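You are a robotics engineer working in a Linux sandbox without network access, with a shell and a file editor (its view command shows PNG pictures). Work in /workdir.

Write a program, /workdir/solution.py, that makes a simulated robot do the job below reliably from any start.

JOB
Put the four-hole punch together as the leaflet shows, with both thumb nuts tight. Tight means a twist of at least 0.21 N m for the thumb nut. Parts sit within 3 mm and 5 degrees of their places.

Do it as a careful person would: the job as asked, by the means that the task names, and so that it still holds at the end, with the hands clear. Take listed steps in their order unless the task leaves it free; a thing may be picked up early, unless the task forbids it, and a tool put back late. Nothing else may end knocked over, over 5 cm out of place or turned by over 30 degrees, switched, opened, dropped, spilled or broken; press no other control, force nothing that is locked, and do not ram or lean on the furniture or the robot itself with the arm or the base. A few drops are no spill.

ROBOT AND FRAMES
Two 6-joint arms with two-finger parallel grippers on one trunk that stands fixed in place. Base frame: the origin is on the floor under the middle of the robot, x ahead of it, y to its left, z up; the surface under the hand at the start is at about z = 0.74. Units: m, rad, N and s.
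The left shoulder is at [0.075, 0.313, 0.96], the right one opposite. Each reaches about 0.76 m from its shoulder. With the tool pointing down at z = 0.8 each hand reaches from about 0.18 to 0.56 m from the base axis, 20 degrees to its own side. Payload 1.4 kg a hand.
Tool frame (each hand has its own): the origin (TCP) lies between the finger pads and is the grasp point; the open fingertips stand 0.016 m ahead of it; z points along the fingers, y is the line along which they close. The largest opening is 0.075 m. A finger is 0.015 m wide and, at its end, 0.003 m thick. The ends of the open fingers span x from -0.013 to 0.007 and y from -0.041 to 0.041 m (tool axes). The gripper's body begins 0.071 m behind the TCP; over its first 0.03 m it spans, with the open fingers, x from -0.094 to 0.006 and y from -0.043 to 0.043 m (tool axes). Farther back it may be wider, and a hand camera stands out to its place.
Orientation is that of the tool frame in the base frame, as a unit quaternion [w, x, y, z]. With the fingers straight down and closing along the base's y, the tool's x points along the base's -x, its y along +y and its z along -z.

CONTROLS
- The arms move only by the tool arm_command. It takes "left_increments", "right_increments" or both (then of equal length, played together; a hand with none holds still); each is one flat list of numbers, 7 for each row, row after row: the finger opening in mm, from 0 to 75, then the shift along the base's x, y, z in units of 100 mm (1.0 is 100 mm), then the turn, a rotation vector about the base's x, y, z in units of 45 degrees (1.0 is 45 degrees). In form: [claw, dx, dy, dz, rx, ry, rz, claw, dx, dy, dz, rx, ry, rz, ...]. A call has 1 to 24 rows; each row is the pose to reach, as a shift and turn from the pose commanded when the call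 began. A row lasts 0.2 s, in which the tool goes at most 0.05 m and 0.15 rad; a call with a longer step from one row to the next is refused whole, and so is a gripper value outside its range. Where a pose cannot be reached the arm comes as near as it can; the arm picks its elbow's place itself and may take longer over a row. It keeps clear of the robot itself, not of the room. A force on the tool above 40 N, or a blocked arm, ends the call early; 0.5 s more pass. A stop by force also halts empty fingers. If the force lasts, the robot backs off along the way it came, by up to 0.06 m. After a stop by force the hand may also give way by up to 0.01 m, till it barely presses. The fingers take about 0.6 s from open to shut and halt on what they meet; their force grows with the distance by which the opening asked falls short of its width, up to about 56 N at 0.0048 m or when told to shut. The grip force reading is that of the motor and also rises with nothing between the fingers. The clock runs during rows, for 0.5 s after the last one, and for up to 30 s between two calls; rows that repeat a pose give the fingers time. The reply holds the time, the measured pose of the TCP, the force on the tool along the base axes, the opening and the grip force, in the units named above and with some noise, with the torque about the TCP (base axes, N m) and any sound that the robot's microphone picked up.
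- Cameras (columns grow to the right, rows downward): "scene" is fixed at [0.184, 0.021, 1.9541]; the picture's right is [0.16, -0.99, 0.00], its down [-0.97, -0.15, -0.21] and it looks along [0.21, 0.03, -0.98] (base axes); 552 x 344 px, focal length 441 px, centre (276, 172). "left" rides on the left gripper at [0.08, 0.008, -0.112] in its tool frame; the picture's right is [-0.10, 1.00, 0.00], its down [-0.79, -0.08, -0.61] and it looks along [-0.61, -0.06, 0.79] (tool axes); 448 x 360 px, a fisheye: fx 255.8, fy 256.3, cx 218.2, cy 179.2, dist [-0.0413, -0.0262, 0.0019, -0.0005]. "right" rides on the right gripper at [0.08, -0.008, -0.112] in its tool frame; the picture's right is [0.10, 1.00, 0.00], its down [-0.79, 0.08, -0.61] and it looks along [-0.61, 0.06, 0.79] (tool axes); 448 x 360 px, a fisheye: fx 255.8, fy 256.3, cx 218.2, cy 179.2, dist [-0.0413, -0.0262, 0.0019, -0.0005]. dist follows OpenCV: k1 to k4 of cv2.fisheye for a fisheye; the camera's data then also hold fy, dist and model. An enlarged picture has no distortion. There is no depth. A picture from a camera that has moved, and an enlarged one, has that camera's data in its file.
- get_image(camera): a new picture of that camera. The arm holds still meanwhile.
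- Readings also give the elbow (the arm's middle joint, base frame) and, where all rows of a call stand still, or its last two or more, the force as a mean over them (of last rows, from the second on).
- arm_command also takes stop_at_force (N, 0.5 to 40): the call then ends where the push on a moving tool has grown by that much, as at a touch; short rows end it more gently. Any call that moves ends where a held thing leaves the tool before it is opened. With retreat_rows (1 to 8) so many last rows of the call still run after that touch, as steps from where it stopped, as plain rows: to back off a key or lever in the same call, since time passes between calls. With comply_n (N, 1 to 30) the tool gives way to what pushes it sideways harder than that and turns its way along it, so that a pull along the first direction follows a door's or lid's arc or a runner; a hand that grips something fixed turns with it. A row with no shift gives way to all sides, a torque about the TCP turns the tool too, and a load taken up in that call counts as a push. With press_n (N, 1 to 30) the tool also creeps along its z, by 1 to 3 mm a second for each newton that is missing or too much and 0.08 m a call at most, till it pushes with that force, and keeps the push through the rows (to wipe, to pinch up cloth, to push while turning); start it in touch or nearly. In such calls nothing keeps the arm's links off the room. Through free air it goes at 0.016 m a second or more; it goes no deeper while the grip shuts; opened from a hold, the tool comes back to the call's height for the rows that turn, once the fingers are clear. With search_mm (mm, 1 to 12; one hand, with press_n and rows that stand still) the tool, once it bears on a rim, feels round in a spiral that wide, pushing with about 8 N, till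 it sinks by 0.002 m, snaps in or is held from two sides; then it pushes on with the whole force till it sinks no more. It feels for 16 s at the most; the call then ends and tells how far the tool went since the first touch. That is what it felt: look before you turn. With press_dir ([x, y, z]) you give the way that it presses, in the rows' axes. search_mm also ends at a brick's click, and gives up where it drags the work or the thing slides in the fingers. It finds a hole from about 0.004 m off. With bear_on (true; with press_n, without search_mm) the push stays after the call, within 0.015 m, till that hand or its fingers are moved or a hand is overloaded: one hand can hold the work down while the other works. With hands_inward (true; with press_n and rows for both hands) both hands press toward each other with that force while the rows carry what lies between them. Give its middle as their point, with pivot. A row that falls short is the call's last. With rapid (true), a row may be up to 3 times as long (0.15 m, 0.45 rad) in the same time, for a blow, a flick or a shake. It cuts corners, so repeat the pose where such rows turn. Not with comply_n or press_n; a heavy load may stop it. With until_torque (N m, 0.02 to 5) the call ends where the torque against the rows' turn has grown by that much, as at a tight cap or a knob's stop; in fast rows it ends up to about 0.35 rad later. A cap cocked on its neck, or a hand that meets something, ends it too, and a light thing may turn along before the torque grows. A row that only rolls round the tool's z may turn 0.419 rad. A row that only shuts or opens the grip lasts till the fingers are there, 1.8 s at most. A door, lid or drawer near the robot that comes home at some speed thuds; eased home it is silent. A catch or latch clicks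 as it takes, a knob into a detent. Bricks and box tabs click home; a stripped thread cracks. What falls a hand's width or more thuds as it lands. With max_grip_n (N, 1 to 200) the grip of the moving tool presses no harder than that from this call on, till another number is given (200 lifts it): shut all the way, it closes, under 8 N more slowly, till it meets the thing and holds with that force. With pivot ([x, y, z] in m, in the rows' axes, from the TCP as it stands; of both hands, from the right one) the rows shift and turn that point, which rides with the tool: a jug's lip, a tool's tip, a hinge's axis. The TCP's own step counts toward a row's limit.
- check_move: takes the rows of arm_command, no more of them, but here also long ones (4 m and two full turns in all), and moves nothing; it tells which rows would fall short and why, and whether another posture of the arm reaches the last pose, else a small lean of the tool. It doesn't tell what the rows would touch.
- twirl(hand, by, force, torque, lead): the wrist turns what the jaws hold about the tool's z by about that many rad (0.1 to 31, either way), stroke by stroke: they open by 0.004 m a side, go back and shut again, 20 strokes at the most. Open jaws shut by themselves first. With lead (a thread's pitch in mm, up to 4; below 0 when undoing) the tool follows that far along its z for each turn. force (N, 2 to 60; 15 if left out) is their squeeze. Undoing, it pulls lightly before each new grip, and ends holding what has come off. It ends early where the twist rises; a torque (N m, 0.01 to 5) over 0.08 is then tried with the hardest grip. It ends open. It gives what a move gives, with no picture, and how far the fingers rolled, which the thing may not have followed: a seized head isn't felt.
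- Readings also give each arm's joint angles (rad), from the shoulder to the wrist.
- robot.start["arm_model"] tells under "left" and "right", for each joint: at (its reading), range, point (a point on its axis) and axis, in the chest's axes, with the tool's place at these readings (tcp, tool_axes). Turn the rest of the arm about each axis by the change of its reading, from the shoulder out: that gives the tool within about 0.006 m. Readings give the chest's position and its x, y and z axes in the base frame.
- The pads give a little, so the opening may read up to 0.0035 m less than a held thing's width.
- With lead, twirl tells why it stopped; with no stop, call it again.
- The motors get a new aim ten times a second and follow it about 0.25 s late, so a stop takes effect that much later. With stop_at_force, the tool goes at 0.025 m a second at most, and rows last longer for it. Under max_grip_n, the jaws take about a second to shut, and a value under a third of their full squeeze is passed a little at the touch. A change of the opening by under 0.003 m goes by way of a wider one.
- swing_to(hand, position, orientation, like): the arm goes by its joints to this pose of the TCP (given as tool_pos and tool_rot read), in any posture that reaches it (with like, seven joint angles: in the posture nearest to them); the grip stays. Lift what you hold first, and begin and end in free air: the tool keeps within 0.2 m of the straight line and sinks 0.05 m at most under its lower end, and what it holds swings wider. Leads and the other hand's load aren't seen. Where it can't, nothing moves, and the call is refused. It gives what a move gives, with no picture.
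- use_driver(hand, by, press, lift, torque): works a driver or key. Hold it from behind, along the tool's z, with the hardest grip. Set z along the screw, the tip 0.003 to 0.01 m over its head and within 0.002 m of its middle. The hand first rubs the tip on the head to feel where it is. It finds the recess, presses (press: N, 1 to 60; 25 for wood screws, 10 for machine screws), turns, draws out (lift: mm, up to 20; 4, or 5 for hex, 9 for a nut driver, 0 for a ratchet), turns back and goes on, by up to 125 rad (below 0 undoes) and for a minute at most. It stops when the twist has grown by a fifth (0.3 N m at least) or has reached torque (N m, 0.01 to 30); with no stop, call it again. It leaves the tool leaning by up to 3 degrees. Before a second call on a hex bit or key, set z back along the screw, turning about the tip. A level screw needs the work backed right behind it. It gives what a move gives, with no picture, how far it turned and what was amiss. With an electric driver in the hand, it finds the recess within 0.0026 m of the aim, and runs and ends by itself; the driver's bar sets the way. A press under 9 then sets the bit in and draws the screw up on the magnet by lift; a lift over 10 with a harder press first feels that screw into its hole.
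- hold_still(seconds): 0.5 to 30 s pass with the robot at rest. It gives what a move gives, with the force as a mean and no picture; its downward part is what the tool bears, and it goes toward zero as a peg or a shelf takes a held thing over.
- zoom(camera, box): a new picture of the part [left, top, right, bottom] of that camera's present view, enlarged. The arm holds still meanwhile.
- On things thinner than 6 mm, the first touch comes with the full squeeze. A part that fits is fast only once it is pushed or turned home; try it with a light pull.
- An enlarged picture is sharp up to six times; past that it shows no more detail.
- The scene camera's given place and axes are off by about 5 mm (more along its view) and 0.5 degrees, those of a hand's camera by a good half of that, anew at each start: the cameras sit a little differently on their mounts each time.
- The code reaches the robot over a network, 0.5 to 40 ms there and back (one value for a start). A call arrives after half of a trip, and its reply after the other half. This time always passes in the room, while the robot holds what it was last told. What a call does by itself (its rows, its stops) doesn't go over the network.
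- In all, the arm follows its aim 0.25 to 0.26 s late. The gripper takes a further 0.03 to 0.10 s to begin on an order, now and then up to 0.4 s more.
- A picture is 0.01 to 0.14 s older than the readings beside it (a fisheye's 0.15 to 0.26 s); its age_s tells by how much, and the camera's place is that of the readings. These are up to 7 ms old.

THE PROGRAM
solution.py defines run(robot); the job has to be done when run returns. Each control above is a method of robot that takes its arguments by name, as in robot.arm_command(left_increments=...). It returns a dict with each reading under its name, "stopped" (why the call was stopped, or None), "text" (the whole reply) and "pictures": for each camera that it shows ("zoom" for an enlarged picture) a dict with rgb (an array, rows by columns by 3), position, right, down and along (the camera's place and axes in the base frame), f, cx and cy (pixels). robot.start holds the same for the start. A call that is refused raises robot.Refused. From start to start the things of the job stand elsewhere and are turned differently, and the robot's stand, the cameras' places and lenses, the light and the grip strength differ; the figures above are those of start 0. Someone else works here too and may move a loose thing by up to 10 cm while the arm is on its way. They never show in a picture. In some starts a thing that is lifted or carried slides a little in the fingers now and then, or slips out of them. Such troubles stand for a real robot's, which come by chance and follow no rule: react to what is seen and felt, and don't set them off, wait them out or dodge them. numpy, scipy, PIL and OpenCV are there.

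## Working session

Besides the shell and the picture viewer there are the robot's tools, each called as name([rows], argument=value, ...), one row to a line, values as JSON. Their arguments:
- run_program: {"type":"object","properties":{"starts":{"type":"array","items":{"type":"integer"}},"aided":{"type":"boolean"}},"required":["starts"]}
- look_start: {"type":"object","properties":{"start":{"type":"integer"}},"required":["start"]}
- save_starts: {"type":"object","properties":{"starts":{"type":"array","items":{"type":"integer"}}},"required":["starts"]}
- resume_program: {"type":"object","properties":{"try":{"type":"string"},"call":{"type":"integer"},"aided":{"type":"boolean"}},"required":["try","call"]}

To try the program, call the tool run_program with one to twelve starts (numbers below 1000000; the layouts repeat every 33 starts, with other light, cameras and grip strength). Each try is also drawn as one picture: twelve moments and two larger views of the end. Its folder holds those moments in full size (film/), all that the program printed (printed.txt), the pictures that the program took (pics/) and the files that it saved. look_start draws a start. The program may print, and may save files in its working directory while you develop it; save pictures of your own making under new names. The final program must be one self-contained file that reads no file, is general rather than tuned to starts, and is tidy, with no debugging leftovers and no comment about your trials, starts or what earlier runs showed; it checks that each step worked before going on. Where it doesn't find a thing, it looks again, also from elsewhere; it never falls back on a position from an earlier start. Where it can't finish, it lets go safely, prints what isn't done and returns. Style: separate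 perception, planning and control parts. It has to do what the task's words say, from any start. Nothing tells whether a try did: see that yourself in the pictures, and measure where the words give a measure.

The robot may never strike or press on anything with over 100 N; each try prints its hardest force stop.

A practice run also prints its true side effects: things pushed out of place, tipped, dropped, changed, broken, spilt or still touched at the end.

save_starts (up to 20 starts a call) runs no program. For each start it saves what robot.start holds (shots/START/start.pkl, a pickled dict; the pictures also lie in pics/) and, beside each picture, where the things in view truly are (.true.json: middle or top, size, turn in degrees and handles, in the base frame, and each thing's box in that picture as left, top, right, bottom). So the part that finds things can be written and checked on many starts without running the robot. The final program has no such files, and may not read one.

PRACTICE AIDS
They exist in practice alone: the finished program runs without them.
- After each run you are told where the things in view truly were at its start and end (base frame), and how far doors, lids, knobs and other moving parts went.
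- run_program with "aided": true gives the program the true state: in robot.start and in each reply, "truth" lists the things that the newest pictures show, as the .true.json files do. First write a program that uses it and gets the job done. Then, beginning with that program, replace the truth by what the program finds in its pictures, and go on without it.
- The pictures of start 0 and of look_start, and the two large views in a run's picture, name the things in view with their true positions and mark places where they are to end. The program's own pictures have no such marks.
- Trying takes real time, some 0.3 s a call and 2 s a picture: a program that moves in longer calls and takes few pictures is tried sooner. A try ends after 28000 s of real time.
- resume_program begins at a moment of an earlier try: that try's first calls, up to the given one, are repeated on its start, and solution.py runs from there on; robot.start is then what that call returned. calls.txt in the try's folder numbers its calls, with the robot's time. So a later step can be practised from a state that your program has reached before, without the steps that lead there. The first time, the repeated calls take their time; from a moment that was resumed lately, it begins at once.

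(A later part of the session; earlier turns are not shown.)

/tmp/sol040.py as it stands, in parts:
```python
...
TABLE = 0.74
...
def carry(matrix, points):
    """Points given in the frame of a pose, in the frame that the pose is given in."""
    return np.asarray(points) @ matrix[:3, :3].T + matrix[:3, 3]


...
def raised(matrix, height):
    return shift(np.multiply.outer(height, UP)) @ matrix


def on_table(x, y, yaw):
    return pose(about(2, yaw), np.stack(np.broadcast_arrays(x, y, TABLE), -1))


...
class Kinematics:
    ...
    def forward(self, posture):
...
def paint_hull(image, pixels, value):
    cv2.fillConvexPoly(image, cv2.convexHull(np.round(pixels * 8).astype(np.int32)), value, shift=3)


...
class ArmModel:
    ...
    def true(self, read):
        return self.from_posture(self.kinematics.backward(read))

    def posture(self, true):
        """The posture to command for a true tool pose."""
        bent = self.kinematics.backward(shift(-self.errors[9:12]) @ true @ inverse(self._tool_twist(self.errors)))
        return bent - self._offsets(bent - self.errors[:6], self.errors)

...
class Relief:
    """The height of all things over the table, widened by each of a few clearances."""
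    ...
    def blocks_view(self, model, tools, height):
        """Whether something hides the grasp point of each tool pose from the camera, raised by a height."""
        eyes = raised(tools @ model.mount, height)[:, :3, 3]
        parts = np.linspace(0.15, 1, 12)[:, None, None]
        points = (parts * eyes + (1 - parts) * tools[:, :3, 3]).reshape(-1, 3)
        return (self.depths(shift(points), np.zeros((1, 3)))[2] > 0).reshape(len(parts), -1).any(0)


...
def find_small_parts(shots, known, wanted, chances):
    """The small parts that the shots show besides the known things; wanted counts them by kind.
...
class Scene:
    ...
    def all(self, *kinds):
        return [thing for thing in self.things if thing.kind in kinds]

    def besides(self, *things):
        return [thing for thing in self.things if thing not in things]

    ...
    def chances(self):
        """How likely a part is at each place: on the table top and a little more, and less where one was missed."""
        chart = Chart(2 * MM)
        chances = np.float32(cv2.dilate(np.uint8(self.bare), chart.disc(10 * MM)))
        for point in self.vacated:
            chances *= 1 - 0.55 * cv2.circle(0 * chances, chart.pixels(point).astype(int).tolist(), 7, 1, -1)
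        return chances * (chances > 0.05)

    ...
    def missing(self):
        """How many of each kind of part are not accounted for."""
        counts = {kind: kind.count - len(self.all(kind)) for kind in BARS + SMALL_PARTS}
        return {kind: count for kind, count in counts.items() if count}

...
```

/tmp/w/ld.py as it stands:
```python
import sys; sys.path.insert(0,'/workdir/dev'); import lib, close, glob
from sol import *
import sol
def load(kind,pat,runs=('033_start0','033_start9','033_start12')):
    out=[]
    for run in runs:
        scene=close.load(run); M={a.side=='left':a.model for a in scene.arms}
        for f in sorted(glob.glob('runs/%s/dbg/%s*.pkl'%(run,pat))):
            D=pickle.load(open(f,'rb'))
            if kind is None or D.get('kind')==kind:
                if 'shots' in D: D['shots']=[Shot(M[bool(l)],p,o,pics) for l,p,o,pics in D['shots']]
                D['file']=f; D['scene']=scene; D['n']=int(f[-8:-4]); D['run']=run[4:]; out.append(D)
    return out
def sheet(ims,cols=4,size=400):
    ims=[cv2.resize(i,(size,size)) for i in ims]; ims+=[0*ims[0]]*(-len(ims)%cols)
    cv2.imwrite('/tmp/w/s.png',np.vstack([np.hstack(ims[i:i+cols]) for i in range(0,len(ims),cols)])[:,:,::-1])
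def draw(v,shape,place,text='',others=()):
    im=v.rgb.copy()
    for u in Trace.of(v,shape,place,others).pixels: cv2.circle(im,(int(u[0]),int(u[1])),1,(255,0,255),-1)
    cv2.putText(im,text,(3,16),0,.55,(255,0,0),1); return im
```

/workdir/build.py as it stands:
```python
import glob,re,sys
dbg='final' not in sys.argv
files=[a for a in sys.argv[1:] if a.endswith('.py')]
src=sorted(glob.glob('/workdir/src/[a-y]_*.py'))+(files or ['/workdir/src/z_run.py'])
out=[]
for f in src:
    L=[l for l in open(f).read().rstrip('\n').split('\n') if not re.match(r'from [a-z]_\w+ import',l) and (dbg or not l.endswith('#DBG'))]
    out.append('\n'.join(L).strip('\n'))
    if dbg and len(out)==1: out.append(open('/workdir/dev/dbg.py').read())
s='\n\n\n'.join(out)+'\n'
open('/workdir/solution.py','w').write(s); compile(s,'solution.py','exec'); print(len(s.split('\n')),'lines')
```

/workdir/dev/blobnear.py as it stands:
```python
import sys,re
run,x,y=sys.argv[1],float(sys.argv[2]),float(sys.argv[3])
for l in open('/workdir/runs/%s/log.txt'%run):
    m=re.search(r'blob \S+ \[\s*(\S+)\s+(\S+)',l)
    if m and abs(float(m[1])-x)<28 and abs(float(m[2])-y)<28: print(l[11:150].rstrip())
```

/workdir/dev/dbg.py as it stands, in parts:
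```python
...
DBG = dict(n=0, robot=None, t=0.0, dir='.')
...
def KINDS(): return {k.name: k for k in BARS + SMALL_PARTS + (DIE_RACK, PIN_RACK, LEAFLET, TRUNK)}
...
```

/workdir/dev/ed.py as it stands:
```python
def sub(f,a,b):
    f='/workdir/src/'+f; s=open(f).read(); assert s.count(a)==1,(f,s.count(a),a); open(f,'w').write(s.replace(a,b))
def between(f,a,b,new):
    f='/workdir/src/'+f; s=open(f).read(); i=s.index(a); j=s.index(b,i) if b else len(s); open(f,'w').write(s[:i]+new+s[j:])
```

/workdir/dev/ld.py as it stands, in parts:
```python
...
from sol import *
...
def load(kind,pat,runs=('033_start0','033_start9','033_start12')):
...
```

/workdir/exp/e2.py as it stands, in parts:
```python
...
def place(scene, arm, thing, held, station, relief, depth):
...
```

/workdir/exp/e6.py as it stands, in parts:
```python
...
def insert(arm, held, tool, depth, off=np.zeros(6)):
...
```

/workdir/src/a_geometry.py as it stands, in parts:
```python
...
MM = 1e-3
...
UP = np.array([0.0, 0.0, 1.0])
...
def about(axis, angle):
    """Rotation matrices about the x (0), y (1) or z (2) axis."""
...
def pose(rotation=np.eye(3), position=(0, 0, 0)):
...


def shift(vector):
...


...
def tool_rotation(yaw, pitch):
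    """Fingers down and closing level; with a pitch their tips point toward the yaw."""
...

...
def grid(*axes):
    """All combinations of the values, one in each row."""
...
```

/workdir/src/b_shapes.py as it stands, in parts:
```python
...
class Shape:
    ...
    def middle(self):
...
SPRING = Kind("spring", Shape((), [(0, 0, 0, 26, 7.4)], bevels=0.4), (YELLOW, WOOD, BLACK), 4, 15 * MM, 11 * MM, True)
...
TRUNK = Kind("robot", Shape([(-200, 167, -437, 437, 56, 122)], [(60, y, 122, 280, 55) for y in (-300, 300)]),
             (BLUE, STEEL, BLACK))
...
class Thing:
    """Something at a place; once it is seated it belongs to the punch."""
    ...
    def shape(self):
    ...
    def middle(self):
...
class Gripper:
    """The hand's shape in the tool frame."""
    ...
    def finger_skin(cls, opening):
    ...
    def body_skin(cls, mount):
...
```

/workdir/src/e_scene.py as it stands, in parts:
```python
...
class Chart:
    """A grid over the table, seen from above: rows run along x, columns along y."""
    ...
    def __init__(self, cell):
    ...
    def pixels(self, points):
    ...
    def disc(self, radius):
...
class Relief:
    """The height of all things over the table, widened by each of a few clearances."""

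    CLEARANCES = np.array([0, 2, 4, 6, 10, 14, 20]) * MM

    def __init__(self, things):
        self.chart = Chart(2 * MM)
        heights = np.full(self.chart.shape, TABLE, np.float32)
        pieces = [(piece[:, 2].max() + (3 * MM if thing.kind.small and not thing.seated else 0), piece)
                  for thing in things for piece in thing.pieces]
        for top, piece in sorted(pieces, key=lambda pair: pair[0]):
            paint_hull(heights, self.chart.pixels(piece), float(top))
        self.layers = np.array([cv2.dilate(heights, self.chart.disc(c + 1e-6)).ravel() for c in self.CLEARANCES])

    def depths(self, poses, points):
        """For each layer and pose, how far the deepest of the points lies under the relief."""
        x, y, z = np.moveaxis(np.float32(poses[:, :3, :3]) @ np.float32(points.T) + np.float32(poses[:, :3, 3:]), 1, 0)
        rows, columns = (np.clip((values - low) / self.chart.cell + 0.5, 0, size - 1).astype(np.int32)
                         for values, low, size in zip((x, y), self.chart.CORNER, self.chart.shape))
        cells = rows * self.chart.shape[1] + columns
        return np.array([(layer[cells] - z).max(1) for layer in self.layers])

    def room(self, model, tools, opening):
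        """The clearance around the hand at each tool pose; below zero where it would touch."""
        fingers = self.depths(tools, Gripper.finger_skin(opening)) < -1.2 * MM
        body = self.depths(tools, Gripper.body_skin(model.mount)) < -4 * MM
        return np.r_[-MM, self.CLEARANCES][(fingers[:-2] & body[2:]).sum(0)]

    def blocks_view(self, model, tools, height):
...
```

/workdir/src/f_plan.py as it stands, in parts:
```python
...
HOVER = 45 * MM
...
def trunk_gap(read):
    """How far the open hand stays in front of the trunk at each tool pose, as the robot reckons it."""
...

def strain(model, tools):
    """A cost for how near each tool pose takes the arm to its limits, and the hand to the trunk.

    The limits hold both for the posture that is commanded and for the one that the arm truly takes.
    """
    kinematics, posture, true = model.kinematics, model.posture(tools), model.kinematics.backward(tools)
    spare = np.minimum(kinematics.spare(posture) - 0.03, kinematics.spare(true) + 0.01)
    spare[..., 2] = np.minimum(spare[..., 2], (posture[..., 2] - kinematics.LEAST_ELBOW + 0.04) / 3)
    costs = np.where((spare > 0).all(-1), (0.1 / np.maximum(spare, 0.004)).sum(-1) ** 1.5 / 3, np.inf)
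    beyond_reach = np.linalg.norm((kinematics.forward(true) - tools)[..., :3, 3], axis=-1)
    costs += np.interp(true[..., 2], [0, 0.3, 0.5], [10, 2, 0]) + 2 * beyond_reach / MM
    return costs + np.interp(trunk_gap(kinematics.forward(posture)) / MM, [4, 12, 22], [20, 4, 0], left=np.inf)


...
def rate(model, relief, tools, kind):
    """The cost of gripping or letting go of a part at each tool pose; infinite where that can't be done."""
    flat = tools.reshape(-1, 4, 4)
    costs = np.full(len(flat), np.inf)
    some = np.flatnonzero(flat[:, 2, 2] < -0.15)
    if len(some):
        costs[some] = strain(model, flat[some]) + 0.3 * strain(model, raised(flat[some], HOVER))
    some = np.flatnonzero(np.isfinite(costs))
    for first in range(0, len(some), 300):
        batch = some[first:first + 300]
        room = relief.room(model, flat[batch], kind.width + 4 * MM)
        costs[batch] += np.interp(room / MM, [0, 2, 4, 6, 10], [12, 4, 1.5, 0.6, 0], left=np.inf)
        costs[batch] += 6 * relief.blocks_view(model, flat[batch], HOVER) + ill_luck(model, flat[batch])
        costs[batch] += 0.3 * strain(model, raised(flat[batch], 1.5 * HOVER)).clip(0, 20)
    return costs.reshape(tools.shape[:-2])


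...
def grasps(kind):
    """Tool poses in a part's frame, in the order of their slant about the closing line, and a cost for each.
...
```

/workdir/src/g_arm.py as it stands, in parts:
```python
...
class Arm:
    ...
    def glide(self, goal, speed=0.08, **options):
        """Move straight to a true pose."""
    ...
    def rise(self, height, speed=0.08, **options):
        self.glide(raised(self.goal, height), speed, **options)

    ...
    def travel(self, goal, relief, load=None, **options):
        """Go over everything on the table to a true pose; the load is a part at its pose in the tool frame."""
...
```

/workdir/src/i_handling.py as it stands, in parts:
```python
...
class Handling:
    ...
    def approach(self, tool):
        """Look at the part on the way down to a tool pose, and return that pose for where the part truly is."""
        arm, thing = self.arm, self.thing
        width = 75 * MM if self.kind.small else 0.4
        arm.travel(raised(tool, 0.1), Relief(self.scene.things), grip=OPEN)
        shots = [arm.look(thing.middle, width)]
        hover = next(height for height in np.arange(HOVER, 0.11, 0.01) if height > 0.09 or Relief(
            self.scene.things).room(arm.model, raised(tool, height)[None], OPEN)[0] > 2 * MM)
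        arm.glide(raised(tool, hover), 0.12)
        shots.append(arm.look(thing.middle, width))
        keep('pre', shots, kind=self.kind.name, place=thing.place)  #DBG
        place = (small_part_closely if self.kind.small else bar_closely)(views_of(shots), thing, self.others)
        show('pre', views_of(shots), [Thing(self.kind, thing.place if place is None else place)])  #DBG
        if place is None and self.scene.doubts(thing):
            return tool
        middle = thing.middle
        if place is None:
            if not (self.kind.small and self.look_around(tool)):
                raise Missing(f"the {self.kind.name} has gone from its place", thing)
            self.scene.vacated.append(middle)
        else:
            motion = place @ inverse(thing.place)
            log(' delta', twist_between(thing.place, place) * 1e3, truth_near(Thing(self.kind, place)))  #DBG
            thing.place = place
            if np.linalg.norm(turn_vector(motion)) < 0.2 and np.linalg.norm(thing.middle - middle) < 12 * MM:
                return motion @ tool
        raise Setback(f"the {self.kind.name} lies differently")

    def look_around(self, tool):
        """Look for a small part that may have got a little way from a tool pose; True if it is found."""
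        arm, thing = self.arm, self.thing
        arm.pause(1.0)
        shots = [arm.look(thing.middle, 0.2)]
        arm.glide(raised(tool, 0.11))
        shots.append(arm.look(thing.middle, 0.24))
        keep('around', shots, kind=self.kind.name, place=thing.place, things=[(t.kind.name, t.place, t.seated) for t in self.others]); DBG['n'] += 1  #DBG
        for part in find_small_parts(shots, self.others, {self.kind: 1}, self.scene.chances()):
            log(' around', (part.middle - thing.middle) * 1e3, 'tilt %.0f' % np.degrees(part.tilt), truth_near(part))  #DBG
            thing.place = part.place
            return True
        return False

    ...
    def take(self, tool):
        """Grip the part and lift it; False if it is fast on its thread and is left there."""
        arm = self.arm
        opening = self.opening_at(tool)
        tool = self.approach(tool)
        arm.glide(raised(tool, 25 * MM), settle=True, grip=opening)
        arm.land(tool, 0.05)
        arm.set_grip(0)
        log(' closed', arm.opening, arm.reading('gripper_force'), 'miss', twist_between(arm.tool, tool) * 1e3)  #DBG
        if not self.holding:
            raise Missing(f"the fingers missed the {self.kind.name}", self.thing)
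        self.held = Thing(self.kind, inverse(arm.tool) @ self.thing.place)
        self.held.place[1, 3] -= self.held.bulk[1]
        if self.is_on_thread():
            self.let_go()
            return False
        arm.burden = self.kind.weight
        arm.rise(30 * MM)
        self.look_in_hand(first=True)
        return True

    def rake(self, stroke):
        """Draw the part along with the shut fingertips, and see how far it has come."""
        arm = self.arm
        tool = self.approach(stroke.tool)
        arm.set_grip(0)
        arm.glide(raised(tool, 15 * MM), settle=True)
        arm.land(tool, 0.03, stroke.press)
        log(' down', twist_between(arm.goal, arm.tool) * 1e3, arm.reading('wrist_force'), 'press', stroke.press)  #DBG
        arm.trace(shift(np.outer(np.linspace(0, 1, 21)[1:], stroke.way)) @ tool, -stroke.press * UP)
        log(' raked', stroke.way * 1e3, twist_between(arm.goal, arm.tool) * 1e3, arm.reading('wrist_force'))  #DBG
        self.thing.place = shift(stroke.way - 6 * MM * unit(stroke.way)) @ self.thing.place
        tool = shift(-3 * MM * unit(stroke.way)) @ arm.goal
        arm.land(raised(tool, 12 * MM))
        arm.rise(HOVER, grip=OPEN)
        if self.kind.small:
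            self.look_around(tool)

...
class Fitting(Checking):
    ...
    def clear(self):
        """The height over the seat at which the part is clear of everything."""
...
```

```bash
cd /workdir && cat > /tmp/t1.py <<'EOF'
import sys; sys.path.insert(0,'/workdir/dev'); import lib, close, glob
from sol import *
DBG['dir']='/tmp/w'
np.set_printoptions(precision=2,suppress=True,linewidth=200)
scene=close.load('041_start1')
t=min(scene.all(SPRING),key=lambda t:t.middle[0]); relief=Relief(scene.besides(t))
print([ (x.kind.name,(x.middle[:2]*1e3).round()) for x in scene.things if np.linalg.norm(x.middle-t.middle)<0.2])
G=grid(np.arange(-180,180,10),np.arange(-70,71,5),np.arange(-40,41,5))
Rm=tool_rotation(np.radians(G[:,0]),np.radians(G[:,1]))@about(0,np.radians(G[:,2]))
tools=pose(Rm,t.place[:3,3]+18*MM*UP)@shift([0,0,-9*MM])
for arm in scene.arms:
    m=arm.model; s=strain(m,tools); ok=np.flatnonzero(np.isfinite(s))
    room=relief.room(m,tools[ok],19*MM)
    print(arm.side,len(ok),(room>=0).sum())
    k=m.kinematics; print(k.limits if hasattr(k,'limits') else vars(k).keys())
    idx=ok[room>=0]; rr=room[room>=0]
    for i in np.argsort(np.abs(G[idx,2])+0.3*s[idx])[:14]: print(G[idx[i]],'%.1f'%s[idx[i]],rr[i]*1e3,m.posture(tools[idx[i]]),trunk_gap(tools[idx[i]])*1e3)
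EOF
OMP_NUM_THREADS=1 python3 /tmp/t1.py; sed -n '/^class Kinematics/,$p' src/a_geometry.py | head -75
```

```text
[('die', array([253., 304.])), ('spring', array([178., 232.])), ('spring', array([355., 149.]))]
left 1371 45
dict_keys(['shoulder', 'offset', 'upper', 'fore', 'bend', 'drop', 'tool', 'signs', 'zeros', 'low', 'high'])
[  0 -35   0] 0.1 0.0 [-0.28  0.7   1.99  0.79 -0.16  0.17] 24.3714138893123
[  0 -30   0] 0.4 0.0 [-0.29  0.61  2.06  0.71 -0.15  0.2 ] 21.615277973259655
[  0 -25   0] 1.7 0.0 [-0.3   0.53  2.14  0.63 -0.13  0.22] 18.779703927937234
[  0 -20   0] 2.9 0.0 [-0.32  0.44  2.21  0.56 -0.12  0.25] 15.886272183996407
[  0 -15   0] 4.7 0.0 [-0.34  0.35  2.29  0.48 -0.09  0.27] 12.957003504110414
[  0 -10   0] 11.4 2.0 [-0.36  0.27  2.36  0.41 -0.07  0.3 ] 10.014191391673949
[  0 -25   5] 0.9 0.0 [-0.24  0.52  2.16  0.61 -0.19  0.17] 16.7398134008426
[ 10 -10   0] 18.0 0.0 [-0.3   0.25  2.39  0.4  -0.09  0.42] 3.520057329363696
[ 0 -5  0] 18.2 2.0 [-0.39  0.18  2.44  0.34 -0.04  0.34] 7.080232423781224
[  0 -20   5] 2.3 0.0 [-0.26  0.43  2.24  0.53 -0.18  0.19] 14.235412025772442
[  0 -25  -5] 2.5 0.0 [-0.36  0.54  2.11  0.66 -0.08  0.28] 17.111832846700008
[  0 -20  -5] 3.6 0.0 [-0.38  0.46  2.19  0.59 -0.05  0.31] 14.536483123997163
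[  0 -15  -5] 7.3 0.0 [-0.41  0.38  2.26  0.52 -0.03  0.34] 11.935569175120648
[  0 -10  -5] 13.3 0.0 [-0.43  0.29  2.33  0.45 -0.    0.37] 9.32888552569619
right 120 2
dict_keys(['shoulder', 'offset', 'upper', 'fore', 'bend', 'drop', 'tool', 'signs', 'zeros', 'low', 'high'])
[  0 -20 -15] 15.5 0.0 [ 1.17  1.3   0.48  0.95  0.41 -1.26] 14.558937142358674
[  0 -15 -20] 19.3 0.0 [ 1.19  1.14  0.81  0.66  0.36 -1.29] 11.532103069448768
class Kinematics:
    """Closed-form kinematics of one arm.

    A posture is (azimuth, shoulder, elbow, wrist pitch, wrist swing, roll), the
    same for both arms, with the elbow at zero when it is straight.
    """

    JOINTS = [0, 1, 3, 4, 5, 6]
    # An arm that is straighter than this shakes.
    LEAST_ELBOW = 0.32

    def __init__(self, model, chest):
        at, limits, points, axes = (np.array(model[key], float)[self.JOINTS]
                                    for key in ("at", "range", "point", "axis"))
        tool_axes = np.array(model["tool_axes"], float).T
        outward = unit(np.cross(axes[1], UP))
        links = np.diff(points, axis=0) @ np.array([outward, UP]).T
        self.shoulder = np.r_[points[0, :2], points[1, 2]] + chest
        self.offset = links[0, 0]
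        self.upper, self.fore = np.linalg.norm(links[1:3], axis=1)
        self.bend = at[1] + at[2] - np.arctan2(*links[2])
        pitch = at[1:4].sum()
        self.drop = links[3] @ [np.sin(pitch), np.cos(pitch)]
        wrist = points[3] + self.drop * (np.sin(pitch) * outward + np.cos(pitch) * UP)
        self.tool = tool_axes.T @ (np.array(model["tcp"]) - wrist)
        self.signs = np.sign([axes[0, 2], 1, 1, 1, axes[4] @ outward, -axes[5] @ tool_axes[:, 2]])
        self.zeros = np.array([0, 0, self.bend, 0, np.pi / 2, 0])
        self.low, self.high = np.sort((limits.T - self.zeros) * self.signs, axis=0)

    def readings(self, posture):
        """The seven joint angles as the robot counts them."""
        return np.insert(posture * self.signs + self.zeros, 2, 0.0)

    def spare(self, posture):
        """How far each joint is from its nearer end."""
        return np.minimum(posture - self.low, self.high - posture)

    def allowed(self, posture):
        """The nearest posture that keeps the joints off their ends and the elbow bent."""
        short = np.maximum(self.LEAST_ELBOW - posture[..., 2:3], 0)
        return (posture + short * [0, -0.49, 1, -0.51, 0, 0]).clip(self.low + 0.005, self.high - 0.005)

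    def forward(self, posture):
        azimuth, lean, elbow, wrist, swing, roll = np.moveaxis(posture, -1, 0)
        pitch = lean + elbow + self.bend + wrist
        links = ((self.upper, lean), (self.fore, lean + elbow), (self.drop, pitch))
        out = self.offset + sum(length * np.sin(angle) for length, angle in links)
        up = sum(length * np.cos(angle) for length, angle in links)
        rotation = (about(2, azimuth) @ about(1, pitch - np.pi) @ about(0, swing)
                    @ about(2, roll) @ FINGERS_DOWN)
        centre = self.shoulder + np.stack([out * np.cos(azimuth), out * np.sin(azimuth), up], -1)
        return pose(rotation, centre + rotation @ self.tool)

    def jacobian(self, posture):
        """The tool's turn and shift for each radian of each joint, one joint in each row."""
        posture = posture[..., None, :]
        return twist_between(self.forward(posture), self.forward(posture + 1e-5 * np.eye(6))) / 1e-5

    def backward(self, tool):
        """The posture for a tool pose; beyond reach its elbow is straight."""
        x, y, z = np.moveaxis(tool[..., :3, 3] - tool[..., :3, :3] @ self.tool - self.shoulder, -1, 0)
        azimuth = np.arctan2(y, x)
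        hand = about(2, -azimuth) @ tool[..., :3, :3] @ FINGERS_DOWN
        pitch = np.pi + np.arctan2(hand[..., 0, 2], hand[..., 2, 2])
        swing = np.arcsin(np.clip(-hand[..., 1, 2], -1, 1))
        roll = np.arctan2(hand[..., 1, 0], hand[..., 1, 1])
        out = np.hypot(x, y) - self.offset - self.drop * np.sin(pitch)
        up = z - self.drop * np.cos(pitch)
        cosine = (out ** 2 + up ** 2 - self.upper ** 2 - self.fore ** 2) / (2 * self.upper * self.fore)
        elbow = np.arccos(np.clip(cosine, -1, 1))
        lean = np.arctan2(out, up) - np.arctan2(self.fore * np.sin(elbow),
                                                self.upper + self.fore * np.cos(elbow))
        return np.stack([azimuth, lean, elbow, pitch - lean - elbow - self.bend, swing, roll], -1)
```

```bash
cd /workdir && cat > /tmp/e3.py <<'EOF'
import sys; sys.path.insert(0,'/workdir/dev')
from ed import *
between('e_scene.py','''    def __init__(self, things):
        self.chart = Chart(2 * MM)
''','''        x, y, z = np.moveaxis(np.float32(poses''','''    def __init__(self, things):
        self.without_trunk = self.layers_of([thing for thing in things if thing.kind is not TRUNK])
        self.layers = np.maximum(self.without_trunk, self.trunk_layers())

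    @classmethod
    def layers_of(cls, things):
        heights = np.full(cls.chart.shape, TABLE, np.float32)
        pieces = [(piece[:, 2].max() + (3 * MM if thing.kind.small and not thing.seated else 0), piece)
                  for thing in things for piece in thing.pieces]
        for top, piece in sorted(pieces, key=lambda pair: pair[0]):
            paint_hull(heights, cls.chart.pixels(piece), float(top))
        return np.array([cv2.dilate(heights, cls.chart.disc(c + 1e-6)).ravel() for c in cls.CLEARANCES])

    @classmethod
    @cache
    def trunk_layers(cls):
        return cls.layers_of([Thing(TRUNK, on_table(0, 0, 0))])

    def depths(self, poses, points, trunk=True):
        """For each layer and pose, how far the deepest of the points lies under the relief."""
''')
sub('e_scene.py','''    CLEARANCES = np.array([0, 2, 4, 6, 10, 14, 20]) * MM
''','''    CLEARANCES = np.array([0, 2, 4, 6, 10, 14, 20]) * MM
    chart = Chart(2 * MM)
''')
sub('e_scene.py','for layer in self.layers])','for layer in (self.layers if trunk else self.without_trunk)])')
sub('e_scene.py','''below zero where it would touch."""
        fingers = self.depths(tools, Gripper.finger_skin(opening)) <''','''below zero where it would touch.

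        The fingertips have room under the trunk.
        """
        fingers = self.depths(tools, Gripper.finger_skin(opening), trunk=False) <''')
EOF
cat dev/ed.py; python3 /tmp/e3.py && python3 build.py && sed -n '/^class Relief/,/def blocks_view/p' src/e_scene.py | tail -22 && OMP_NUM_THREADS=1 python3 dev/plan.py 041_start1; grep -h "thing die\|found die" runs/042_start26/log.txt | cut -c1-90
```

```text
def sub(f,a,b):
    f='/workdir/src/'+f; s=open(f).read(); assert s.count(a)==1,(f,s.count(a),a); open(f,'w').write(s.replace(a,b))
def between(f,a,b,new):
    f='/workdir/src/'+f; s=open(f).read(); i=s.index(a); j=s.index(b,i) if b else len(s); open(f,'w').write(s[:i]+new+s[j:])
3416 lines
    @cache
    def trunk_layers(cls):
        return cls.layers_of([Thing(TRUNK, on_table(0, 0, 0))])

    def depths(self, poses, points, trunk=True):
        """For each layer and pose, how far the deepest of the points lies under the relief."""
        x, y, z = np.moveaxis(np.float32(poses[:, :3, :3]) @ np.float32(points.T) + np.float32(poses[:, :3, 3:]), 1, 0)
        rows, columns = (np.clip((values - low) / self.chart.cell + 0.5, 0, size - 1).astype(np.int32)
                         for values, low, size in zip((x, y), self.chart.CORNER, self.chart.shape))
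        cells = rows * self.chart.shape[1] + columns
        return np.array([(layer[cells] - z).max(1) for layer in (self.layers if trunk else self.without_trunk)])

    def room(self, model, tools, opening):
        """The clearance around the hand at each tool pose; below zero where it would touch.

        The fingertips have room under the trunk.
        """
        fingers = self.depths(tools, Gripper.finger_skin(opening), trunk=False) < -1.2 * MM
        body = self.depths(tools, Gripper.body_skin(model.mount)) < -4 * MM
        return np.r_[-MM, self.CLEARANCES][(fingers[:-2] & body[2:]).sum(0)]

    def blocks_view(self, model, tools, height):
041_start1 7s dieL1 dieL3 dieR4/p30 dieL11/e0.58,0.61/p49 (papL6) papR1 colR2 colL4 guiR1 (thuR7) thuR1/235° (thuR19) thuR13/60° sprL2 sprL3/p23 sprL6/p38 !!NO spring [(np.float64(178.0), np.float64(232.0))] pinR1 pinR1 pinR2 pinR6/p38 hanR1
   64   35  108 thing die rack [385.5 416.1 751. ] yaw -0 tilt 0
   64   35  108 thing die [334.4 561.9 750.3] yaw 0 tilt 0
   64   35  108 thing die [287.5 348.3 748.5] yaw -0 tilt 0
  207   56  207 found die [183.6 204.8 750. ] tilt 0 no truth
  207   56  207 found die [355.   65.8 766.3] tilt 64 no truth
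  293   74  278 found die [245.1 536.4 748.7] tilt 0 no truth
  381   90  363 found die [ 863.4 -382.8  755. ] tilt 30 no truth
  424   96  412 found die [379.2 251.1 750.5] tilt 151 no truth
  560  126  573 found die [182.9 203.3 748.5] tilt 0 no truth
```

```bash
cd /workdir && cat > /tmp/t2.py <<'EOF'
import sys; sys.path.insert(0,'/workdir/dev'); import lib, close, glob
from sol import *
DBG['dir']='/tmp/w'
np.set_printoptions(precision=2,suppress=True,linewidth=200)
scene=close.load('041_start1')
t=min(scene.all(SPRING),key=lambda t:t.middle[0]); relief=Relief(scene.besides(t))
m=scene.arms[0].model
print(m.mount[:3,3]*1e3, m.errors*1e3)
for yaw in (-18,-12,-6,0,6,12):
  for k in (-8,-7,-6,-5,-4,-3,-2):
    g=grasps(SPRING)[0][12+k]; T=(on_table(*t.middle[:2],np.radians(yaw))@g)[None]
    P=carry(T[0],Gripper.body_skin(m.mount)); d=relief.depths(shift(P),np.zeros((1,3)))[2]; w=d.argmax()
    print(yaw,k*7.5,strain(m,T),strain(m,raised(T,HOVER)),relief.room(m,T,19*MM)*1e3,'worst %.0f'%(d[w]*1e3),Gripper.body_skin(m.mount)[w]*1e3,(P[w]-TABLE*UP)*1e3, trunk_gap(m.kinematics.forward(m.posture(raised(T,HOVER))))*1e3)
EOF
OMP_NUM_THREADS=1 python3 /tmp/t2.py
```

```text
[  77.03    5.36 -107.79] [ -0.16   0.93   8.12  29.81   2.08  53.67  15.96  12.31  14.04   7.36   3.44  -1.19  -2.25 -10.22  -0.44   0.06  -0.73  -0.99]
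-18 -60.0 [0.28] [inf] [-1.] worst 33 [-96. -23. -60.] [277.18 175.45 -28.08] [-10.45]
-18 -52.5 [3.36] [inf] [-1.] worst 10 [-96. -23. -60.] [280.72 174.3   -5.3 ] [-13.]
-18 -45.0 [4.] [inf] [-1.] worst 3 [-96. -23. -60.] [282.03 173.87   1.81] [-12.6]
-18 -37.5 [10.91] [inf] [10.] worst -12 [-96. -23. -60.] [283.45 173.41  17.12] [-11.66]
-18 -30.0 [19.16] [inf] [10.] worst -27 [-96. -23. -60.] [282.95 173.57  32.32] [-10.62]
-18 -22.5 [inf] [inf] [4.] worst -29 [ 94.58  21.15 -93.13] [138.78 266.83 150.69] [-9.5]
-18 -15.0 [inf] [inf] [-1.] worst 115 [ 109.18   22.56 -112.12] [114.66 276.16 164.82] [-8.32]
-12 -60.0 [0.27] [inf] [-1.] worst 33 [-96.  -34.5 -60. ] [280.13 174.86 -28.08] [-7.09]
-12 -52.5 [0.99] [inf] [-1.] worst 10 [-96.  -34.5 -60. ] [283.77 174.08  -5.3 ] [-9.72]
-12 -45.0 [1.65] [inf] [-1.] worst 3 [-96.  -34.5 -60. ] [285.13 173.79   1.81] [-9.31]
-12 -37.5 [3.19] [inf] [10.] worst -12 [-96.  -34.5 -60. ] [286.59 173.48  17.12] [-8.35]
-12 -30.0 [7.9] [inf] [10.] worst -27 [-96.  -34.5 -60. ] [286.07 173.59  32.32] [-7.29]
-12 -22.5 [16.97] [inf] [6.] worst -29 [ 94.58  21.15 -93.13] [135.33 262.52 150.69] [-6.15]
-12 -15.0 [inf] [inf] [-1.] worst 115 [ 109.18   22.56 -112.12] [110.37 269.27 164.82] [-4.97]
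-6 -60.0 [0.26] [inf] [-1.] worst 33 [-96. -46. -60.] [284.33 174.39 -28.08] [-3.58]
-6 -52.5 [0.18] [inf] [-1.] worst 10 [-96. -46. -60.] [288.03 174.    -5.3 ] [-6.25]
-6 -45.0 [0.17] [inf] [-1.] worst 3 [-96. -46. -60.] [289.4  173.85   1.81] [-5.84]
-6 -37.5 [0.92] [inf] [10.] worst -12 [-96. -46. -60.] [290.89 173.7   17.12] [-4.86]
-6 -30.0 [2.64] [inf] [10.] worst -27 [-96. -46. -60.] [290.36 173.75  32.32] [-3.79]
-6 -22.5 [5.91] [inf] [10.] worst -29 [ 94.58  21.15 -93.13] [132.36 257.88 150.69] [-2.64]
-6 -15.0 [15.6] [inf] [0.] worst -21 [ 94.58  21.15 -93.13] [115.82 259.61 142.7 ] [-1.44]
0 -60.0 [0.25] [inf] [-1.] worst 33 [-96. -46. -60.] [289.75 185.8  -28.08] [0.03]
0 -52.5 [0.18] [inf] [-1.] worst 10 [-96. -46. -60.] [293.47 185.8   -5.3 ] [-2.64]
0 -45.0 [0.16] [inf] [-1.] worst 3 [-96. -46. -60.] [294.85 185.8    1.81] [-2.22]
0 -37.5 [0.14] [inf] [10.] worst -12 [-96. -46. -60.] [296.34 185.8   17.12] [-1.23]
0 -30.0 [0.43] [inf] [10.] worst -27 [-96. -46. -60.] [295.82 185.8   32.32] [-0.14]
0 -22.5 [2.28] [inf] [10.] worst -29 [ 94.58  21.15 -93.13] [129.88 252.94 150.69] [1.02]
0 -15.0 [4.67] [inf] [2.] worst -21 [ 94.58  21.15 -93.13] [113.26 252.94 142.7 ] [2.21]
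6 -60.0 [0.24] [inf] [-1.] worst 35 [-96. -46. -72.] [304.28 198.8  -22.08] [-2.55]
6 -52.5 [0.17] [inf] [-1.] worst 10 [-96. -46. -72.] [306.58 199.04   2.65] [-4.45]
6 -45.0 [0.16] [inf] [-1.] worst 3 [-96. -46. -60.] [299.02 198.25   1.81] [-3.83]
6 -37.5 [0.8] [inf] [10.] worst -12 [-96. -46. -60.] [300.5  198.4   17.12] [-2.44]
6 -30.0 [2.01] [inf] [10.] worst -27 [-96. -46. -60.] [299.98 198.35  32.32] [-1.01]
6 -22.5 [3.34] [inf] [10.] worst -29 [ 94.58  21.15 -93.13] [127.94 247.78 150.69] [0.43]
6 -15.0 [7.41] [inf] [6.] worst -21 [ 94.58  21.15 -93.13] [111.4  246.04 142.7 ] [1.83]
12 -60.0 [0.23] [inf] [-1.] worst 35 [-96. -46. -72.] [307.04 212.16 -22.08] [-6.91]
12 -52.5 [0.17] [inf] [-1.] worst 10 [-96. -46. -72.] [309.3  212.64   2.65] [-8.74]
12 -45.0 [0.16] [inf] [-1.] worst 3 [-96. -46. -60.] [301.86 211.06   1.81] [-8.11]
12 -37.5 [2.57] [inf] [10.] worst -4 [-96. -46. -60.] [303.33 211.37  17.12] [-6.72]
12 -30.0 [3.74] [inf] [10.] worst -25 [-70.25  46.   -60.  ] [261.87 296.61  45.19] [-5.28]
12 -22.5 [8.75] [inf] [6.] worst -29 [ 94.58  21.15 -93.13] [126.54 242.44 150.69] [-3.85]
12 -15.0 [15.81] [inf] [4.] worst -21 [ 94.58  21.15 -93.13] [110.28 238.98 142.7 ] [-2.47]
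```

```bash
cd /workdir && grep -n "^def \(raised\|shift\|carry\|rotate\)" -A6 src/a_geometry.py | grep -v '^--$' | grep -v "^[0-9]*-$" ; cat > /tmp/e4.py <<'EOF'
import sys; sys.path.insert(0,'/workdir/dev')
from ed import *
sub('f_plan.py','''def strain(model, tools):''','''def above(tools, height):
    """Tool poses raised by a height; fingertips that are close to the trunk also move away from it."""
    short = TRUNK.shape.boxes[0, 0, 1] + 35 * MM - tools[..., 0, :] @ np.r_[Gripper.TIP, 1]
    return shift(np.multiply.outer(np.clip(short, 0, 0.6 * height), [1, 0, 0]) + height * UP) @ tools


def strain(model, tools):''')
sub('f_plan.py','strain(model, raised(flat[some], HOVER))','strain(model, above(flat[some], HOVER))')
sub('f_plan.py','strain(model, raised(flat[batch], 1.5 * HOVER))','strain(model, above(flat[batch], 1.5 * HOVER))')
sub('f_plan.py','relief.blocks_view(model, flat[batch], HOVER)','relief.blocks_view(model, flat[batch], HOVER)')
sub('g_arm.py','self.glide(raised(self.goal, height), speed, **options)','self.glide(above(self.goal, height), speed, **options)')
sub('i_handling.py','arm.travel(raised(tool, 0.1),','arm.travel(above(tool, 0.1),')
sub('i_handling.py','room(arm.model, raised(tool, height)[None]','room(arm.model, above(tool, height)[None]')
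sub('i_handling.py','arm.glide(raised(tool, hover), 0.12)','arm.glide(above(tool, hover), 0.12)')
sub('i_handling.py','arm.glide(raised(tool, 0.11))','arm.glide(above(tool, 0.11))')
sub('i_handling.py','arm.glide(raised(tool, 25 * MM), settle=True, grip=opening)','arm.glide(above(tool, 25 * MM), settle=True, grip=opening)')
sub('i_handling.py','arm.glide(raised(tool, 15 * MM), settle=True)','arm.glide(above(tool, 15 * MM), settle=True)')
EOF
python3 /tmp/e4.py && python3 build.py && OMP_NUM_THREADS=1 python3 dev/plan.py 041_start1; cat > /tmp/allnear.py <<'EOF'
import json,glob,os
for s in range(33):
    P={}
    for f in glob.glob('/workdir/shots/%d/pics/*.true.json'%s):
        D=json.load(open(f)); D=D if isinstance(D,list) else D.get('things',D)
        for t in D: P[tuple(t.get('centre') or t.get('middle') or t.get('top'))]=t['name']
    print(s,len(P),[(n,round(p[0]*1e3),round(p[1]*1e3)) for p,n in P.items() if p[0]<0.215])
EOF
python3 /tmp/allnear.py | grep -v "\[\]"; ls shots | wc -l
```

```text
59:def shift(vector):
60-    return pose(position=vector)
63:def rotate(rotation, vector):
64-    return (rotation[..., :3, :3] @ np.asarray(vector, float)[..., None])[..., 0]
67-def inverse(matrix):
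68-    back = np.swapaxes(matrix[..., :3, :3], -1, -2)
69-    return pose(back, -rotate(back, matrix[..., :3, 3]))
72:def carry(matrix, points):
73-    """Points given in the frame of a pose, in the frame that the pose is given in."""
74-    return np.asarray(points) @ matrix[:3, :3].T + matrix[:3, 3]
77-def twisted(matrix, twist):
78-    """The pose turned about its own origin by twist[:3] and shifted by twist[3:]."""
87:def raised(matrix, height):
88-    return shift(np.multiply.outer(height, UP)) @ matrix
91-def on_table(x, y, yaw):
92-    return pose(about(2, yaw), np.stack(np.broadcast_arrays(x, y, TABLE), -1))
3422 lines
041_start1 9s dieL1 dieL3 dieR4/p30 dieL11/e0.58,0.61/p49 (papL6) papR1 colR2 colL4 guiR1 (thuR7) thuR1/235° (thuR19) thuR13/60° sprL2 sprL3/p23 sprL6/p38 (sprL7) sprR1 pinR1 pinR1 pinR2 pinR6/p38 hanR1
1 16 [('return spring', 182, 227)]
6 16 [('return spring', 206, 299)]
10 16 [('return spring', 205, 456)]
14 16 [('return spring', 180, 438)]
16 16 [('return spring', 201, -94), ('spacer collar', 185, 100)]
20
```

```bash
cd /workdir && cat > dev/srch.py <<'EOF'
import sys; sys.path.insert(0,'/workdir/dev')
from ld import *
DBG['dir']='/tmp/w'
import os
np.set_printoptions(precision=0,suppress=True,linewidth=200)
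def one(run,n):
    D=load(None,'search%04d'%n,[run])[0]; scene=D['scene']
    scene.things=[Thing(KINDS()[k],p,s) for k,p,s in D['things']]
    return D,scene
if __name__=='__main__':
  lines=[]
  sol.log=lambda *a: lines.append(' '.join(str(x) for x in a))
  for arg in sys.argv[1:]:
    run,ns=arg.split(':')
    for n in ns.split(','):
        D,scene=one(run,int(n)); t0=time.process_time(); lines.clear()
        found=find_small_parts(D['shots'],scene.things,scene.missing(),scene.chances())
        print(run,n,len(D['shots']),{k.name:c for k,c in scene.missing().items()},'%.0fs'%(time.process_time()-t0),[(t.kind.name,t.middle*1e3,round(np.degrees(t.tilt))) for t in found])
        for l in lines:
            if ' OK ' in l or os.environ.get('ALL'): print('     ',l[:130])
EOF
OMP_NUM_THREADS=1 python3 dev/srch.py 042_start24:142,151,153 042_start27:142 > /tmp/p1.txt & cd /workdir; OMP_NUM_THREADS=1 python3 dev/srch.py 042_start26:16,21,32,36 042_start28:29,34 > /tmp/p2.txt; wait; cat /tmp/p1.txt /tmp/p2.txt; python3 dev/blobnear.py 042_start24 500 -474; grep "thing pin" runs/042_start2[478]/log.txt runs/041_start{17,83}/log.txt | cut -c6-110
```

```text
042_start24 142 24 {'pin': 1} 44s []
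042_start24 151 24 {'pin': 1} 18s []
042_start24 153 24 {'pin': 1} 27s [('pin', array([487.,  89., 749.]), 74)]
      blob 0.54 [505.  94.  23.] 4 OK pin t74 96 c0.27 e0.43 | pin t84 64 c0.27 e0.26 | pin t83 60 c0.26 e0.24
042_start27 142 24 {'pin': 1} 1s [('pin', array([ 343., -279.,  770.]), 0)]
      blob 0.56 [ 343. -281.   50.] 4 OK pin t0 223 c0.17 e0.60 | pin t180 -236 c-0.59 e0.27
042_start26 16 12 {'die': 2} 21s [('die', array([184., 205., 750.]), 0), ('die', array([355.,  66., 766.]), 64)]
      blob 0.51 [184. 205.  12.] 4 OK die t0 263 c0.32 e0.57 | die t180 194 c0.26 e0.48
      blob 0.43 [856. 676.  23.] 4 OK die t30 127 c0.65 e0.45 | die t0 109 c0.43 e0.26 | die t34 85 c0.65 e0.41
      blob 0.42 [355.  70.  23.] 4 OK die t64 170 c0.46 e0.40 | die t84 104 c0.47 e0.29 | die t114 104 c0.53 e0.34
042_start26 21 12 {'die': 1} 1s [('die', array([245., 536., 749.]), 0)]
      blob 0.47 [247. 535.  17.] 4 OK die t0 232 c0.24 e0.57 | die t180 168 c0.19 e0.46
042_start26 32 12 {'die': 1} 6s [('die', array([379., 251., 751.]), 151)]
      blob 0.39 [388. 259.   6.] 2 OK die t151 245 c0.72 e0.50 | die t180 188 c0.69 e0.26 | die t0 184 c0.49 e0.37
042_start26 36 24 {'die': 1} 13s []
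042_start28 29 12 {'die': 1} 1s [('die', array([813., 213., 748.]), 0)]
      blob 0.54 [811. 214.  17.] 2 OK die t0 167 c0.34 e0.46 | die t180 140 c0.26 e0.43 | die t32 48 c0.48 e0.43
042_start28 34 12 {'die': 1} 3s [('die', array([820., 214., 748.]), 180)]
      blob 0.62 [826. 211.   6.] 3 OK die t180 132 c0.22 e0.45 | die t86 129 c0.31 e0.39 | die t87 125 c0.33 e0.38
      blob 0.45 [ 442. -236.   23.] 2 OK die t90 162 c0.55 e0.33 | die t58 146 c0.60 e0.30 | die t0 143 c0.56 e0.21
 108 blob 0.55 [ 499. -461.   17.] 4 -- pin t180 -51 c0.11 e0.21 | pin t0 -260 c-0.38 e0.12
 776 blob 0.59 [ 499. -461.   17.] 4 -- pin t180 -45 c0.12 e0.19 | pin t0 -246 c-0.35 e0.12
 826 blob 0.47 [ 499. -461.   17.] 4 -- pin t180 -45 c0.12 e0.19 | pin t0 -246 c-0.35 e0.12
 904 blob 0.59 [ 499. -461.   17.] 4 -- pin t180 -27 c0.06 e0.29 | pin t0 -295 c-0.43 e0.16
 954 blob 0.59 [ 499. -461.   17.] 4 -- pin t180 -27 c0.06 e0.29 | pin t0 -295 c-0.43 e0.16
1004 blob 0.59 [ 496. -458.   23.] 4 -- pin t180 -70 c0.09 e0.19 | pin t0 -228 c-0.27 e0.16
1054 blob 0.55 [ 496. -458.   23.] 4 -- pin t180 -70 c0.09 e0.19 | pin t0 -228 c-0.27 e0.16
1153 blob 0.58 [ 499. -461.   17.] 4 -- pin t180 -50 c0.15 e0.19 | pin t0 -274 c-0.39 e0.13
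1202 blob 0.63 [ 499. -461.   17.] 4 -- pin t180 -51 c0.07 e0.24 | pin t0 -292 c-0.41 e0.14
1252 blob 0.63 [ 499. -461.   17.] 4 -- pin t180 -51 c0.07 e0.24 | pin t0 -292 c-0.41 e0.14
042_start24/log.txt:   66   37  108 thing pin rack [ 480.7 -431.3  753.5] yaw -2 tilt 0
042_start24/log.txt:   66   37  108 thing pin [ 453.6 -361.4  747.1] yaw -2 tilt 81
042_start24/log.txt:   66   37  108 thing pin [ 417.4 -573.2  769.4] yaw 0 tilt 0
042_start27/log.txt:   67   25  108 thing pin rack [ 394.1 -325.9  753.5] yaw -3 tilt 0
042_start27/log.txt:   67   25  108 thing pin [ 622.5 -355.9  765. ] yaw -0 tilt 0
042_start27/log.txt:   67   25  108 thing pin [542.    6.9 766.7] yaw -0 tilt 0
042_start27/log.txt:   67   25  108 thing pin [ 462.7 -354.3  770. ] yaw 0 tilt 0
042_start28/log.txt:   65   30  108 thing pin rack [ 467.  -531.3  753.5] yaw -0 tilt 0
042_start28/log.txt:   65   30  108 thing pin [ 395.2 -345.8  764.7] yaw 0 tilt 0
042_start28/log.txt:   65   30  108 thing pin [ 723.4 -509.9  764.3] yaw -0 tilt 0
042_start28/log.txt:   65   30  108 thing pin [ 572.7 -573.3  770. ] yaw -0 tilt 0
041_start17/log.txt:   64   23  108 thing pin rack [ 396.5 -349.2  753.5] yaw -9 tilt 0
041_start17/log.txt:   64   23  108 thing pin [ 312.3 -437.3  766.7] yaw -0 tilt 0
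041_start17/log.txt:   64   23  108 thing pin [ 545.4 -405.9  765.7] yaw -0 tilt 0
041_start17/log.txt:   64   23  108 thing pin [ 349.  -378.1  769.9] yaw -0 tilt 0
041_start83/log.txt:   65   13  108 thing pin rack [ 396.8 -349.8  753.5] yaw -9 tilt 0
041_start83/log.txt:   65   13  108 thing pin [ 547.9 -405.3  764.5] yaw 0 tilt 0
041_start83/log.txt:   65   13  108 thing pin [ 312.4 -437.2  766.3] yaw 0 tilt 0
041_start83/log.txt:   65   13  108 thing pin [ 474.3 -327.5  769.3] yaw 0 tilt 0
041_start83/log.txt:   65   13  108 thing pin [ 348.9 -380.3  769.7] yaw -0 tilt 0
```

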